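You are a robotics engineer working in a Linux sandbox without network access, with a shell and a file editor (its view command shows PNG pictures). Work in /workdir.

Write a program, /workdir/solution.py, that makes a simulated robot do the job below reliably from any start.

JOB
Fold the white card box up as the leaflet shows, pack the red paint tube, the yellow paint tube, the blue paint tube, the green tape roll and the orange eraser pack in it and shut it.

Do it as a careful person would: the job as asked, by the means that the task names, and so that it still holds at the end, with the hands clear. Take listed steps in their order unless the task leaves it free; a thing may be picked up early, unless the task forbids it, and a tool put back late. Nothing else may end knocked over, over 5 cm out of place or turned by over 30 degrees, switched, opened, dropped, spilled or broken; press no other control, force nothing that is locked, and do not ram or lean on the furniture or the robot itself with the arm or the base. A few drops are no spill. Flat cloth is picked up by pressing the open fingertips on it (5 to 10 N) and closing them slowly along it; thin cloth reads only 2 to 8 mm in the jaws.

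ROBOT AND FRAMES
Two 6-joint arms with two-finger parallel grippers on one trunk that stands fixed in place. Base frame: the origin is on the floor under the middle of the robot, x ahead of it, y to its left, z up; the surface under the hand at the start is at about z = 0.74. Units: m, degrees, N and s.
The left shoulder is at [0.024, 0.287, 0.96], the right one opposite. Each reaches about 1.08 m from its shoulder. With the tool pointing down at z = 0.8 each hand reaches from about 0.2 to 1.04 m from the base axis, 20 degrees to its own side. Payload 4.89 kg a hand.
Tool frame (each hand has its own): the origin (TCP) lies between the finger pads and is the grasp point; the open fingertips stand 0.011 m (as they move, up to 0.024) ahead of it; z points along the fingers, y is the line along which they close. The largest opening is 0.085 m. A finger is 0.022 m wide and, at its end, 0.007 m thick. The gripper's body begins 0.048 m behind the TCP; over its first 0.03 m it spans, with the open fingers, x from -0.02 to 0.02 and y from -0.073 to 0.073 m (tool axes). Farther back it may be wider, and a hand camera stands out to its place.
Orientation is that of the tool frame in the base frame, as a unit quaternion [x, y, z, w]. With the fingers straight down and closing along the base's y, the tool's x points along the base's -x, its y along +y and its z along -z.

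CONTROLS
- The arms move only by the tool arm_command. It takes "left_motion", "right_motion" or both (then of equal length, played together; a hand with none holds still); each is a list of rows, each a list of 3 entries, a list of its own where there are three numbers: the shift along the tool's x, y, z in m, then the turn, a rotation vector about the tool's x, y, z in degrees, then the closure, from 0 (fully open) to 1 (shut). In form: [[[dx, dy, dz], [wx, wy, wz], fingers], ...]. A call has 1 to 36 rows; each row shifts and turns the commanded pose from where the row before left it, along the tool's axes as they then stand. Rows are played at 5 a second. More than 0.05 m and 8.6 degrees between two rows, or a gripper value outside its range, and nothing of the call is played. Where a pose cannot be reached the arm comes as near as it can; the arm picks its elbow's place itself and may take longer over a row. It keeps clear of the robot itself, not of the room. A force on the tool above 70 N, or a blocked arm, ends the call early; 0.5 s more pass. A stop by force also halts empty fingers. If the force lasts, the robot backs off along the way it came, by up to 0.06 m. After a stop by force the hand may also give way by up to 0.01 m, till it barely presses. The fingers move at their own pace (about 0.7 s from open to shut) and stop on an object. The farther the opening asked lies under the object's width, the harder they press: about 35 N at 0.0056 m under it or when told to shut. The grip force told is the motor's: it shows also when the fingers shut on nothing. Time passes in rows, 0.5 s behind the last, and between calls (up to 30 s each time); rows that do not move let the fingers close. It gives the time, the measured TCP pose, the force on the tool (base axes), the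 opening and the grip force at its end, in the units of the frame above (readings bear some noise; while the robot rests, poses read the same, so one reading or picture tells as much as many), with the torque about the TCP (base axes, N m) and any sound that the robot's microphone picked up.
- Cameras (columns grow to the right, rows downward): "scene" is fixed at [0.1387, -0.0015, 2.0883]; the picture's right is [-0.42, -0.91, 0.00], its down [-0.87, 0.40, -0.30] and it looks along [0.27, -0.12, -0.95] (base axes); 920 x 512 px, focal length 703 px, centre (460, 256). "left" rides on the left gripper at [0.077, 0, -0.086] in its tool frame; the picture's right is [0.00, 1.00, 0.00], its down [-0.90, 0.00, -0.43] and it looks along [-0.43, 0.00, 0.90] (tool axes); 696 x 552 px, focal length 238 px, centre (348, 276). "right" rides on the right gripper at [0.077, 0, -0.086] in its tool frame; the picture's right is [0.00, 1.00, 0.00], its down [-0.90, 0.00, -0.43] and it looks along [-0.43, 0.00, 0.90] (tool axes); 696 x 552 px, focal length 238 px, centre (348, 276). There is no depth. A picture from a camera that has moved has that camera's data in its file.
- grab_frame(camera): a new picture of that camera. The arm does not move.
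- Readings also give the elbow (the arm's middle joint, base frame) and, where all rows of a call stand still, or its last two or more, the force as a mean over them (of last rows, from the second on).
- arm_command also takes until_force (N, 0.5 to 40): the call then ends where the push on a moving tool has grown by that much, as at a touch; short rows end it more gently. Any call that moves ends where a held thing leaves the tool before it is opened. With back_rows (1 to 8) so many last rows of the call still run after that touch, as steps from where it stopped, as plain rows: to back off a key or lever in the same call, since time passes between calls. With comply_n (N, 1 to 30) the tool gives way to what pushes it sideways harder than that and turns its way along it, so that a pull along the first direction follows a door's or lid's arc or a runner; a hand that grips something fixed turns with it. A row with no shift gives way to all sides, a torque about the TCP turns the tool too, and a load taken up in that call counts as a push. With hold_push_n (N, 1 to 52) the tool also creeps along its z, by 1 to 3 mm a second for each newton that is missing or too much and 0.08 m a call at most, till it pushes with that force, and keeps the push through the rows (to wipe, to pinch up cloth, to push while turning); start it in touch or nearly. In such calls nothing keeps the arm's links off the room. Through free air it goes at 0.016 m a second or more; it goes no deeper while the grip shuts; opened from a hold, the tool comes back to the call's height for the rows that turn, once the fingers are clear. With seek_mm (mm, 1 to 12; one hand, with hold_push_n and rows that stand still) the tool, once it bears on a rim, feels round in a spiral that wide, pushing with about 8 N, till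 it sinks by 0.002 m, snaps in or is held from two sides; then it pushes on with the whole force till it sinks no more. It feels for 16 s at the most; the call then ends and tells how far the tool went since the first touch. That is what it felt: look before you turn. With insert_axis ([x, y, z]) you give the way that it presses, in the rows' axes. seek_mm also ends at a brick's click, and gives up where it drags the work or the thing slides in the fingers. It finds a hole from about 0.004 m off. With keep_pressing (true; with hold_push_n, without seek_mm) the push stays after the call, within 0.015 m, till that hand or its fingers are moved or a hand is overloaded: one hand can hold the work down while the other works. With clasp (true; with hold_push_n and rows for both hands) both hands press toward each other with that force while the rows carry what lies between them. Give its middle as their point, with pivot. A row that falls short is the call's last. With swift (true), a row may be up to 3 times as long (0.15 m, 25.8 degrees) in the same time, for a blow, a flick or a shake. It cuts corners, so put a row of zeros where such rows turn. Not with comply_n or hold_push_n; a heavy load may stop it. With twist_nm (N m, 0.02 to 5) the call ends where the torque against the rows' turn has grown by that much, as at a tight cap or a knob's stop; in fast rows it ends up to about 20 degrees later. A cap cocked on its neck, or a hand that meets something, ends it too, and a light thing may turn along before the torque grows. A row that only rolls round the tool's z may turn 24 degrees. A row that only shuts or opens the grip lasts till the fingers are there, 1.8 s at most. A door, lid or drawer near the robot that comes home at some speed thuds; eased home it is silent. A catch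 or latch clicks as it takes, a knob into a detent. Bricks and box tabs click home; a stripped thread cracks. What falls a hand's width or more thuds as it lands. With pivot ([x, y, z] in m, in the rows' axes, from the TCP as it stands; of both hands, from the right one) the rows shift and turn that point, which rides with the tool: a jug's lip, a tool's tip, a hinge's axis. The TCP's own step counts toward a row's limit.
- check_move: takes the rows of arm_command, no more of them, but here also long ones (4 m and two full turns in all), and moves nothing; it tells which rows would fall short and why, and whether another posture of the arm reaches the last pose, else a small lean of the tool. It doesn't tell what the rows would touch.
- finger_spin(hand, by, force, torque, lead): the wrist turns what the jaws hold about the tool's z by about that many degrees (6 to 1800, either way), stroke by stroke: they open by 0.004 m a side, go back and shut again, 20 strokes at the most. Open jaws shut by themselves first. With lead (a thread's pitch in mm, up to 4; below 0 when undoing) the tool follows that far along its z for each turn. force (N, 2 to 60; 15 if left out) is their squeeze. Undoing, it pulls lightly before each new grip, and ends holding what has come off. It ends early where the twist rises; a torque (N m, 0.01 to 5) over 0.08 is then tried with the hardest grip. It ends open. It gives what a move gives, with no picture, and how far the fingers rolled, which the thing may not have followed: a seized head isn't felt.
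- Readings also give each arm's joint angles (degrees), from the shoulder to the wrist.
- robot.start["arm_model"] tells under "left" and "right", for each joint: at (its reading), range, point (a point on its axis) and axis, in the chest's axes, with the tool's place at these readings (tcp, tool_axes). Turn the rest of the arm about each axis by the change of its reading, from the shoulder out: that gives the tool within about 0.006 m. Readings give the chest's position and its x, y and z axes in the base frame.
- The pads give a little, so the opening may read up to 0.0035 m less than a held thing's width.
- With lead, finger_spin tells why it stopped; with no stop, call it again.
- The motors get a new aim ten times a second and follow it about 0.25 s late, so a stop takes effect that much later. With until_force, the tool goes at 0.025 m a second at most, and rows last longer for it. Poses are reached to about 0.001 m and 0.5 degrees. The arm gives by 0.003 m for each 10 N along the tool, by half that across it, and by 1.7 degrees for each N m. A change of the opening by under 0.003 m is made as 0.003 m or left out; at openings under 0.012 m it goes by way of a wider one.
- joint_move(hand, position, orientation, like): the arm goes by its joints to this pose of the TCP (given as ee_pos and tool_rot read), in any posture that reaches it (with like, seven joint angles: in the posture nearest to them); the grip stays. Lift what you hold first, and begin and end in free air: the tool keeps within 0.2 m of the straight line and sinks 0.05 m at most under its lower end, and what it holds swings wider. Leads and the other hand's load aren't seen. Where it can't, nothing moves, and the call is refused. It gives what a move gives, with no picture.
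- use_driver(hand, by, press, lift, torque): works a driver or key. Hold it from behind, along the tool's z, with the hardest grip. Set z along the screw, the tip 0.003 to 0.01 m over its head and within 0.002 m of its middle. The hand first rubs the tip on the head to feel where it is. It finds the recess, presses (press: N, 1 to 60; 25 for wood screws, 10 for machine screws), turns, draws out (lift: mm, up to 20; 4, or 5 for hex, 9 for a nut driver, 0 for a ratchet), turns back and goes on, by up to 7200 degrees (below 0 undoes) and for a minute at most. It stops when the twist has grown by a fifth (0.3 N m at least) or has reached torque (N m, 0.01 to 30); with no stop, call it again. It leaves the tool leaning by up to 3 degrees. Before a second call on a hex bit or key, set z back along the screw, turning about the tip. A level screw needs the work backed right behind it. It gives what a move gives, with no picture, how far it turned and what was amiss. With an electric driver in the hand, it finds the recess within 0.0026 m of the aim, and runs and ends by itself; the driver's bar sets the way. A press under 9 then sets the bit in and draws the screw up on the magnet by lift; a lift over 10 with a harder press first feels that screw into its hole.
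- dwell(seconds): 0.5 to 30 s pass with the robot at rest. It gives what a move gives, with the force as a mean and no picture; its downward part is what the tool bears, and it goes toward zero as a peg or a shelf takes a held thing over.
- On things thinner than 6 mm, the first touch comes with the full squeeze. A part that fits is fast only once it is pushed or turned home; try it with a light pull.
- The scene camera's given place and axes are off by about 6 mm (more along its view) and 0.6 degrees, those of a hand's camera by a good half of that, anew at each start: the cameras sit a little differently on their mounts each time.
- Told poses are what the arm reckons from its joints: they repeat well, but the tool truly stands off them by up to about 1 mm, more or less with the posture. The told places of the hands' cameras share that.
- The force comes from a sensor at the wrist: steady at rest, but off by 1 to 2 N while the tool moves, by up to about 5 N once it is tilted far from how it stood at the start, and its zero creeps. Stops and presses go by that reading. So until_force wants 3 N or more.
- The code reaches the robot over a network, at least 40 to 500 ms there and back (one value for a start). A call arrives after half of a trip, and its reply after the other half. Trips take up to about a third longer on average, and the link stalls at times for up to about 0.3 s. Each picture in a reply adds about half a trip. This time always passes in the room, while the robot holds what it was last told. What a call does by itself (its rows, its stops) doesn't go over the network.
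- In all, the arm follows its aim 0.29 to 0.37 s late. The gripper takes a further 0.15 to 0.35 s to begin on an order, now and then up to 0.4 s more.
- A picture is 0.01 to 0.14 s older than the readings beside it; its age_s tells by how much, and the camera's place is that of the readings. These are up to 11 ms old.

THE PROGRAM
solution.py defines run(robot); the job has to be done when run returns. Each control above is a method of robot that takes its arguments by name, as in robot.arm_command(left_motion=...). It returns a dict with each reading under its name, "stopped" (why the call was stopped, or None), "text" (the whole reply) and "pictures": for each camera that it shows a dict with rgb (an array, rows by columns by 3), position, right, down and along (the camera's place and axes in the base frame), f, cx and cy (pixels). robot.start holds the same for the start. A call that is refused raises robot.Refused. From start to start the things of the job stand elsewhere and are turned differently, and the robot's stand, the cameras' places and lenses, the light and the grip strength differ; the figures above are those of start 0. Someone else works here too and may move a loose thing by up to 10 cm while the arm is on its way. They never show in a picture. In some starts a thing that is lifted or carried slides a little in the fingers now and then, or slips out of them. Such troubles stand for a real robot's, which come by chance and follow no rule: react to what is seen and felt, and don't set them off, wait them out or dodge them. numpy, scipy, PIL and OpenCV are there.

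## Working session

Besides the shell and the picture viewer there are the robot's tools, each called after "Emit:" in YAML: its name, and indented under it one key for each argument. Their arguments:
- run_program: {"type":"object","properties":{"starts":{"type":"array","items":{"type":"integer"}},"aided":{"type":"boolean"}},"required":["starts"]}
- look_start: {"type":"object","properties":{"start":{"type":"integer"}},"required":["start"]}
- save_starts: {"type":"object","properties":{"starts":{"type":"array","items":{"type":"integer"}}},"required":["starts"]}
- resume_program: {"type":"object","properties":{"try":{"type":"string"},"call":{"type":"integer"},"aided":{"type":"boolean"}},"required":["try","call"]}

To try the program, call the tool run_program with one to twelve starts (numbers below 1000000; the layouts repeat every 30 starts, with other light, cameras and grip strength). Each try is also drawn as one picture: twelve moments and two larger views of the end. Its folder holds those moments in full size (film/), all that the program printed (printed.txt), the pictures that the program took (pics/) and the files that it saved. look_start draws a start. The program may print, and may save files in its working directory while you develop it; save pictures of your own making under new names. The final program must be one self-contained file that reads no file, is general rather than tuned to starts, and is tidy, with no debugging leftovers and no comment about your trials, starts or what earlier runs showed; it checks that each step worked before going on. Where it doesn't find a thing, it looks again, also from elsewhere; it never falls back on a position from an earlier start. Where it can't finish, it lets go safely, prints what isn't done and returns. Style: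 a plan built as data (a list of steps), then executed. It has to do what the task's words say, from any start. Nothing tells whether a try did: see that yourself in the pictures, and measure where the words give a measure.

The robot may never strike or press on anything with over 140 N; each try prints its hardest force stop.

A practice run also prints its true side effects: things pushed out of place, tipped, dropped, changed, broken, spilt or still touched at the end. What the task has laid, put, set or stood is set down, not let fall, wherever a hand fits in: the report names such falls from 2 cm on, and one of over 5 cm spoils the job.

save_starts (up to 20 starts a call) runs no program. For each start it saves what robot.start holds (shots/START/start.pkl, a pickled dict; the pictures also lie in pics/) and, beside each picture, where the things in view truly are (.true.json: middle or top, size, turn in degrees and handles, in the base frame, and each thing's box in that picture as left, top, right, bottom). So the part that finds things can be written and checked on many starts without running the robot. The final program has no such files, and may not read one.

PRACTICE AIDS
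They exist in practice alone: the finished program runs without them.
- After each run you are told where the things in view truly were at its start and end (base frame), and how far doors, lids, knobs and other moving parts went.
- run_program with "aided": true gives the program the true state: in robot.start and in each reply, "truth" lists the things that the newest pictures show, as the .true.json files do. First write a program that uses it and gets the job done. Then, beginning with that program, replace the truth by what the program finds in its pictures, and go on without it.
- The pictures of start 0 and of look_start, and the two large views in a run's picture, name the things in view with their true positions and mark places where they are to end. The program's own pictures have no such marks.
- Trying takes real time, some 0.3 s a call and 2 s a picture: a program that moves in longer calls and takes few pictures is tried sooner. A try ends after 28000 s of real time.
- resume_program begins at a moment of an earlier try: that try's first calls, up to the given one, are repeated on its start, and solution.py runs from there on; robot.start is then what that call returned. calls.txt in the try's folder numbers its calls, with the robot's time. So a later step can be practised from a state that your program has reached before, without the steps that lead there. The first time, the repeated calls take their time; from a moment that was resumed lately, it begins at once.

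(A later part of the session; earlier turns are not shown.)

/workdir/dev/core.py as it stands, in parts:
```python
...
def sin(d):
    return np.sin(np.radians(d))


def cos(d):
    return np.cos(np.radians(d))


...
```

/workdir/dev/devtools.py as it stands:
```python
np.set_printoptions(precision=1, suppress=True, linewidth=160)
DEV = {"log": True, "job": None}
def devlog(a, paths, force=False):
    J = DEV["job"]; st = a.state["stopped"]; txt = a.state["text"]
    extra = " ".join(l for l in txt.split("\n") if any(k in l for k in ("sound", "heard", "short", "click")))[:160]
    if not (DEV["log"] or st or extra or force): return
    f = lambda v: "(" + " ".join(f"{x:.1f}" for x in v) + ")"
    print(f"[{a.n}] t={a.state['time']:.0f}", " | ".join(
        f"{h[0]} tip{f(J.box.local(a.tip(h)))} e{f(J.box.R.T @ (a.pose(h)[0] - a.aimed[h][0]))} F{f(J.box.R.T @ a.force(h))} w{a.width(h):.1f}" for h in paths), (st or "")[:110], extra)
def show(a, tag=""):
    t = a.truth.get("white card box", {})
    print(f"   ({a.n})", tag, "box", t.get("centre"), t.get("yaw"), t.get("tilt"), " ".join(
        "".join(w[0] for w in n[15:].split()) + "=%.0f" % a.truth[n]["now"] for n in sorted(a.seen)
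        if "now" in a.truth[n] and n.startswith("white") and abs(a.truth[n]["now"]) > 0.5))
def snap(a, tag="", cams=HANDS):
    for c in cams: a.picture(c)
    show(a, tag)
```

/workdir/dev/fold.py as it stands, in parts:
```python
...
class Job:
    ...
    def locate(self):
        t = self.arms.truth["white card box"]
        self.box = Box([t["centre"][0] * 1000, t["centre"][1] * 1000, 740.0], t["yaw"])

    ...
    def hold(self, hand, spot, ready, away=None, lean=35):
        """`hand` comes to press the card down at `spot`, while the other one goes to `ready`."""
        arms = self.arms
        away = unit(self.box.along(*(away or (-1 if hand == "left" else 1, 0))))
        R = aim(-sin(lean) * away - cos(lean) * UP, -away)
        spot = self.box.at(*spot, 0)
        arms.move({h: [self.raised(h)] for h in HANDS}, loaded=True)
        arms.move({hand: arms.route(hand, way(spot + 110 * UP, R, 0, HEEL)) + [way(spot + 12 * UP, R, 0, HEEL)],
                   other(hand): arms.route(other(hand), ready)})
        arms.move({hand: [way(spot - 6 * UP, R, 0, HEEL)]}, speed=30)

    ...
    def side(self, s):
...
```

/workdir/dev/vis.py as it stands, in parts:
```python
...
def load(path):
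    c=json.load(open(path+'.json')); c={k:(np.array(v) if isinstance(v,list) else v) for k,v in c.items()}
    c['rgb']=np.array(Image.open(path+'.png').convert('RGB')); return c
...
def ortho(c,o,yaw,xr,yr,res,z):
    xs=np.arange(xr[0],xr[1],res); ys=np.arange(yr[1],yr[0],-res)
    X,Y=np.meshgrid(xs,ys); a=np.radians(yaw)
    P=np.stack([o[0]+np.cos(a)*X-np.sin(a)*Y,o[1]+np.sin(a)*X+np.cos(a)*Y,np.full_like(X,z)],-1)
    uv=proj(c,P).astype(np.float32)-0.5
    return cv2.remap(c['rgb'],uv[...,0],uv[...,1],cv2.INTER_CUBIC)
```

```bash
cd /workdir; cp dev/e6.py dev/e6_tuck.py
cat dev/vis.py; python3 - <<'EOF'
import json,glob,numpy as np
for s in range(30):
    T={}
    for f in glob.glob(f'/workdir/shots/{s}/pics/*.true.json'):
        d=json.load(open(f)); d=d if isinstance(d,list) else d.get('things',d)
        for t in d: T[t['name']]=t
    if s==0: print(T['white card box'],T['red paint tube'],T['green tape roll'],T['orange eraser pack'])
    b=T['white card box']; c=np.array(b['centre'][:2])*1000; y=np.radians(b['yaw']); R=np.array([[np.cos(y),-np.sin(y)],[np.sin(y),np.cos(y)]])
    out=f"{s:2d} box({c[0]:.0f},{c[1]:.0f},z{b['centre'][2]*1000:.0f}) {b['yaw']:.0f} t{b.get('tilt')} "
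    for n in ('red paint tube','yellow paint tube','blue paint tube','green tape roll','orange eraser pack','fittings board'):
        if n in T:
            q=R.T@(np.array(T[n]['centre'][:2])*1000-c); out+=f" {n[0]}({q[0]:.0f},{q[1]:.0f})"+(f"z{T[n]['centre'][2]*1000:.0f}" if abs(T[n]['centre'][2]-.7495)>.001 else '')
        else: out+=f" {n[0]}?"
    print(out)
EOF
```

```text
import numpy as np, cv2, json
from PIL import Image
def load(path):
    c=json.load(open(path+'.json')); c={k:(np.array(v) if isinstance(v,list) else v) for k,v in c.items()}
    c['rgb']=np.array(Image.open(path+'.png').convert('RGB')); return c
def proj(c,P):
    d=np.asarray(P)-c['position']; z=d@c['along']
    return np.stack([c['cx']+c['f']*(d@c['right'])/z,c['cy']+c['f']*(d@c['down'])/z],-1)
def ortho(c,o,yaw,xr,yr,res,z):
    xs=np.arange(xr[0],xr[1],res); ys=np.arange(yr[1],yr[0],-res)
    X,Y=np.meshgrid(xs,ys); a=np.radians(yaw)
    P=np.stack([o[0]+np.cos(a)*X-np.sin(a)*Y,o[1]+np.sin(a)*X+np.cos(a)*Y,np.full_like(X,z)],-1)
    uv=proj(c,P).astype(np.float32)-0.5
    return cv2.remap(c['rgb'],uv[...,0],uv[...,1],cv2.INTER_CUBIC)
{'name': 'white card box', 'centre': [0.572, -0.122, 0.741], 'size': [0.193, 0.138, 0.003], 'yaw': 109.0, 'tilt': 0, 'foot_top_z': [0.74, 0.743], 'box': [79, 173, 247, 300]} {'name': 'red paint tube', 'centre': [0.416, 0.236, 0.75], 'size': [0.087, 0.029, 0.019], 'yaw': -162.0, 'tilt': 0, 'foot_top_z': [0.74, 0.759], 'box': [408, 72, 437, 163]} {'name': 'green tape roll', 'centre': [0.605, -0.315, 0.749], 'size': [0.048, 0.048, 0.018], 'yaw': -80.0, 'tilt': 0, 'foot_top_z': [0.74, 0.758], 'box': [18, 249, 67, 283]} {'name': 'orange eraser pack', 'centre': [0.457, -0.37, 0.749], 'size': [0.05, 0.036, 0.018], 'yaw': 137.0, 'tilt': 0, 'foot_top_z': [0.74, 0.758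]}
 0 box(572,-122,z741) 109 t0  r(389,31) y(216,58) b(244,-87) g(-193,32) o(-197,189) f(435,-68)
 1 box(630,-17,z741) -91 t0  r(-183,-75) y(-278,-56) b(-331,154) g(288,-124) o(217,-21) f?
 2 box(464,-31,z741) -91 t0  r(-297,-36) y(-350,59) b(-219,109) g(209,54) o(243,-38) f(-443,23)
 3 box(594,-84,z741) -95 t0  r(-203,30) y(-205,-94) b(-226,-180) g(193,64) o(184,177) f(-395,-34)
 4 box(534,71,z741) -56 t0  r(-245,46) y(-240,154) b(-255,-53) g(178,-194) o(219,-57) f(-346,186)
 5 box(500,29,z741) -81 t0  r(-199,-72) y(-175,136) b(-316,31) g(323,129) o(194,111) f(-379,55)
 6 box(495,140,z741) -104 t0  r(-182,-163) y(-220,138) b(-304,33) g(224,-84) o(272,20) f(-361,-90)
 7 box(568,-110,z741) -114 t0  r(-179,-146) y(-267,74) b(-297,-36) g(244,-19) o(188,-101) f(-376,-193)
 8 box(532,-16,z741) -93 t0  r(-284,-11) y(-312,-150) b(-278,220) g(228,106) o(180,182) f(-428,-9)
 9 box(645,111,z742) 64 t0  r(197,312) y(257,122) b(185,39) g(-208,-125) o(-271,17) f(338,221)
10 box(570,140,z741) -77 t0  r(-149,128) y(-231,10) b(-266,255) g(239,11) o(211,-117) f(-357,108)
11 box(563,-37,z741) -94 t0  r(-118,-153) y(-202,152) b(-209,49) g(255,-57) o(241,69) f(-347,-42)
12 box(562,51,z741) -108 t0  r(-205,25) y(-211,-131) b(-286,132) g(229,156) o(243,350) f?
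13 box(511,-4,z741) -94 t0  r(-193,114) y(-288,-127) b(-352,102) g(244,-17) o(177,-100) f(-467,1)
14 box(672,92,z741) -82 t0  r(-271,-127) y(-180,158) b(-300,26) g(271,-66) o(202,-167) f(-420,32)
15 box(583,29,z741) -71 t0  r(-299,-58) y(-202,-95) b(-216,72) g(196,-2) o(184,-182) f(-375,89)
16 box(634,-46,z741) -93 t0  r(-384,-105) y(-255,238) b(-352,9) g(204,-106) o(225,-8) f(-458,-13)
17 box(543,-2,z741) -119 t0  r(-260,-195) y(-315,-4) b(-98,-236) g(261,-67) o(226,85) f(-339,-243)
18 box(659,-42,z741) -113 t0  r(-152,-208) y(-241,-76) b(-267,10) g(196,-20) o(189,180) f(-366,-171)
19 box(466,11,z741) -90 t0  r(-265,-32) y(-217,86) b(-221,206) g(272,63) o(230,-22) f(-401,29)
20 box(486,-94,z741) -104 t0  r(-338,-65) y(-302,-187) b(-276,115) g(194,-106) o(272,1) f?
21 box(641,149,z741) 18 t0  r(-258,169) y(-241,28) b(-184,243) g(-338,-179) o(-224,-159) f(-42,343)
22 box(521,19,z741) -102 t0  r(-223,-206) y(-312,-16) b(-211,121) g(193,121) o(260,-20) f(-428,-118)
23 box(499,-91,z741) -89 t0  r(-190,-87) y(-366,-55) b(-252,171) g(199,-38) o(210,99) f?
24 box(639,29,z741) -12 t0  r(-240,233) y(-216,361) b(-106,358) g(-148,-200) o(-33,-242) f(-143,463)
25 box(487,86,z741) -85 t0  r(-329,-88) y(-251,13) b(-227,112) g(248,-146) o(221,12) f(-424,45)
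26 box(678,50,z741) -91 t0  r(-343,-154) y(-201,38) b(-314,81) g(194,-161) o(274,-48) f(-411,-40)
27 box(531,110,z741) -121 t0  r(-125,-214) y(-212,-159) b(-287,-45) g(265,-29) o(226,222) f?
28 box(556,77,z741) -100 t0  r(-218,-61) y(-199,39) b(-241,131) g(282,-63) o(216,111) f(-386,-28)
29 box(627,48,z741) 79 t0  r(198,274) y(192,-135) b(205,141) g(-237,-19) o(-211,140) f?
```

```bash
cd /workdir; cat > dev/ov.py <<'EOF'
import sys; sys.path.insert(0,'/workdir/dev')
from vis import *
def tile(s):
    c=load(f'/workdir/shots/{s}/pics/000_scene')
    im=ortho(c,(0,0),-90,(-.65,.6),(.2,1.1),.003,.74).copy()
    for x in (300,445,723,850):
        r=int((1100-x)/3); cv2.line(im,(0,r),(im.shape[1],r),(255,255,0) if x in(300,850) else (255,0,255),1)
    cv2.line(im,(int(650/3),0),(int(650/3),300),(255,0,255),1)
    cv2.putText(im,str(s),(5,20),0,.7,(255,0,0),2); return im
for k,ss in enumerate((range(0,16),range(16,30))):
    t=[tile(s) for s in ss]; t+= [t[0]*0]*(16-len(t))
    Image.fromarray(np.vstack([np.hstack(t[i:i+4]) for i in range(0,16,4)])).save(f'/workdir/pics/ov{k}.png')
EOF
python3 dev/ov.py
```

```text
(no output)
```

View /workdir/pics/ov0.png

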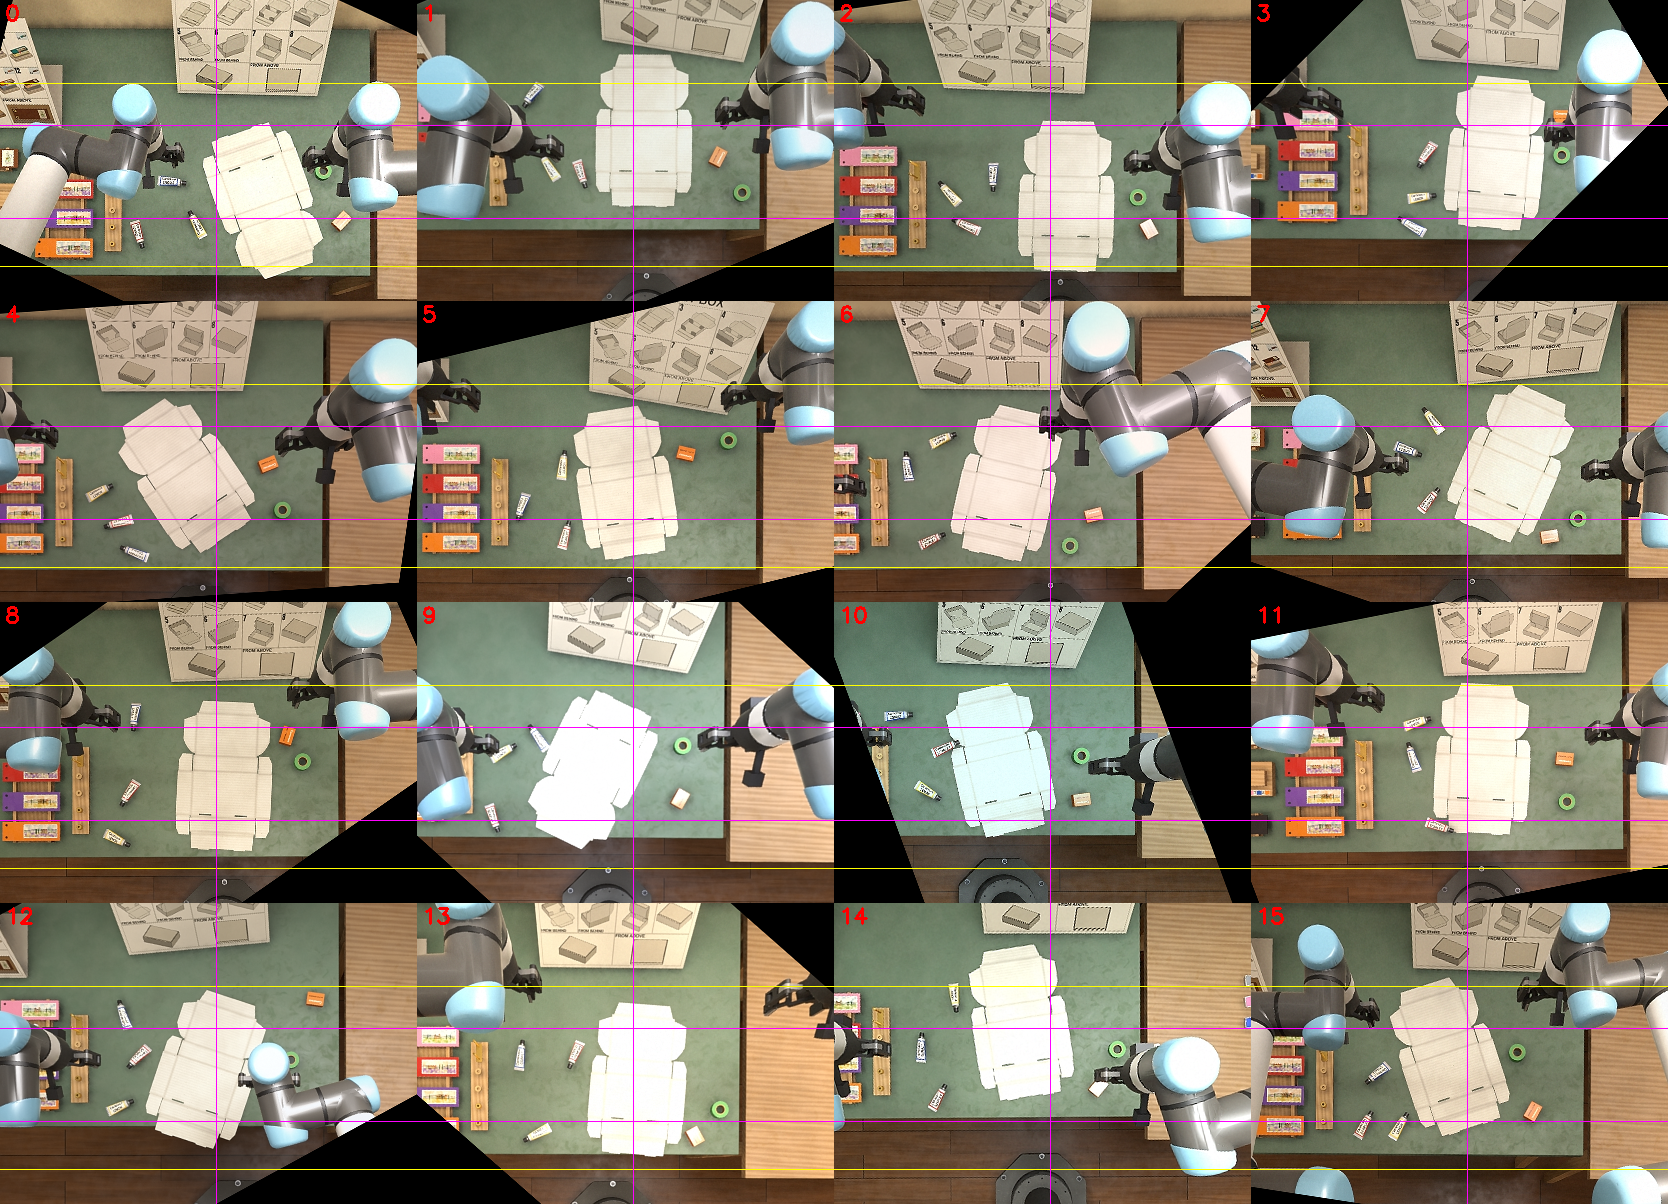

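View /workdir/pics/ov1.png

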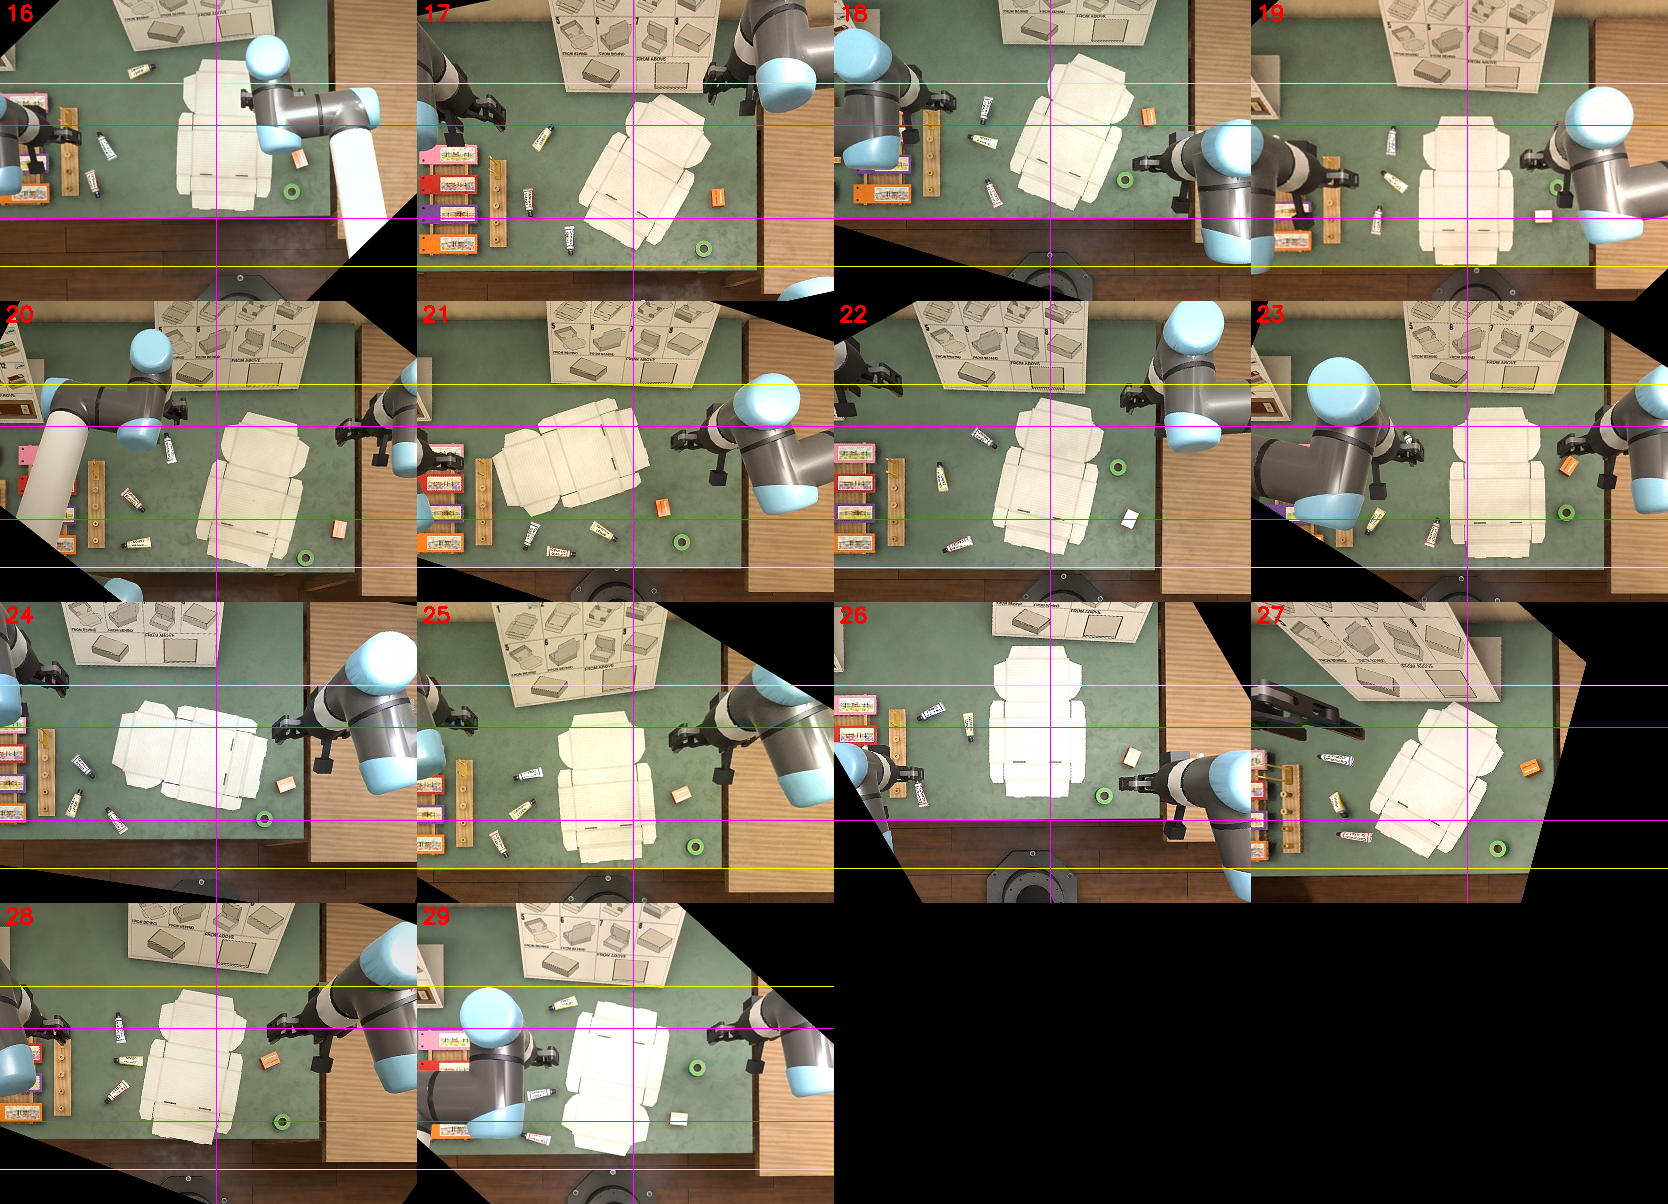

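```bash
cd /workdir
cat > dev/items_view.py <<'EOF'
import sys; sys.path.insert(0,'/workdir/dev')
from vis import *
rows={n:[] for n in ('red paint tube','yellow paint tube','blue paint tube','green tape roll','orange eraser pack')}
for s in range(30):
    for cam in ('left','right'):
        p=f'/workdir/shots/{s}/pics/000_{cam}'; c=load(p); d=json.load(open(p+'.true.json')); d=d if isinstance(d,list) else d['things']
        for t in d:
            if t['name'] in rows:
                v=np.array(t['centre'])-c['position']; ang=np.degrees(np.arccos(-v[2]/np.linalg.norm(v)))
                im=ortho(c,t['centre'],t['yaw'],(-.06,.06),(-.04,.04),.0006,.752).copy(); cv2.putText(im,f"{s} {ang:.0f}",(2,12),0,.45,(255,0,0),1)
                rows[t['name']].append((np.linalg.norm(v)+ang/300,im))
W=[]
for n,l in rows.items():
    l=[i for _,i in sorted(l,key=lambda q:q[0])[:16]]; l+=[l[0]*0]*(16-len(l)); W+=[np.hstack(l[:8]),np.hstack(l[8:])]
Image.fromarray(np.vstack(W)).save('/workdir/pics/items.png')
EOF
python3 dev/items_view.py
```

```text
(no output)
```

View /workdir/pics/items.png

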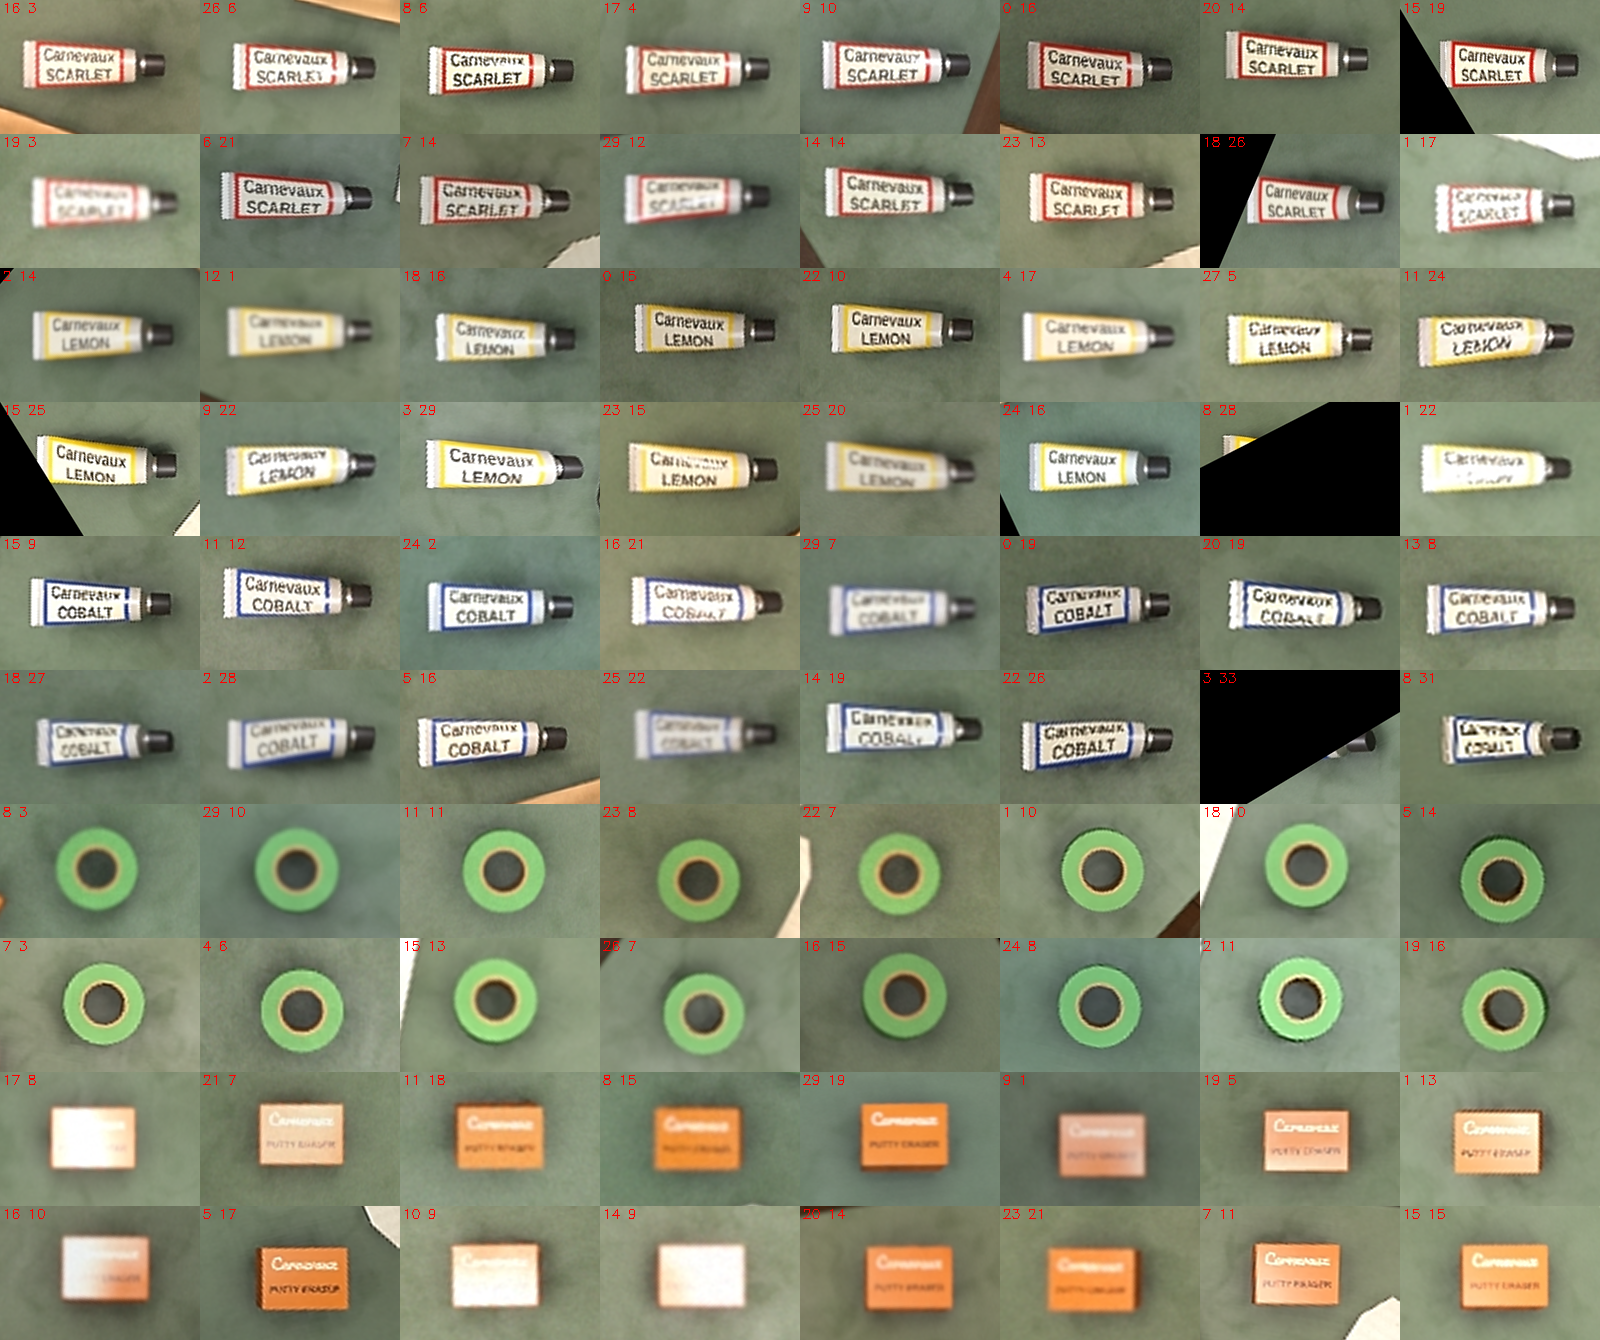

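```bash
cd /workdir/dev; cat > e7.py <<'EOF'
def run(robot):
    J=Job(robot); a=J.arms; DEV['log']=False
    J.locate(); J.side(-1)
EOF
sed -e 's/spot - 6 \* UP/spot - 9 * UP/' fold.py > fold7.py; cat core.py devtools.py fold7.py e7.py > ../solution.py
```

```text
(no output)
```

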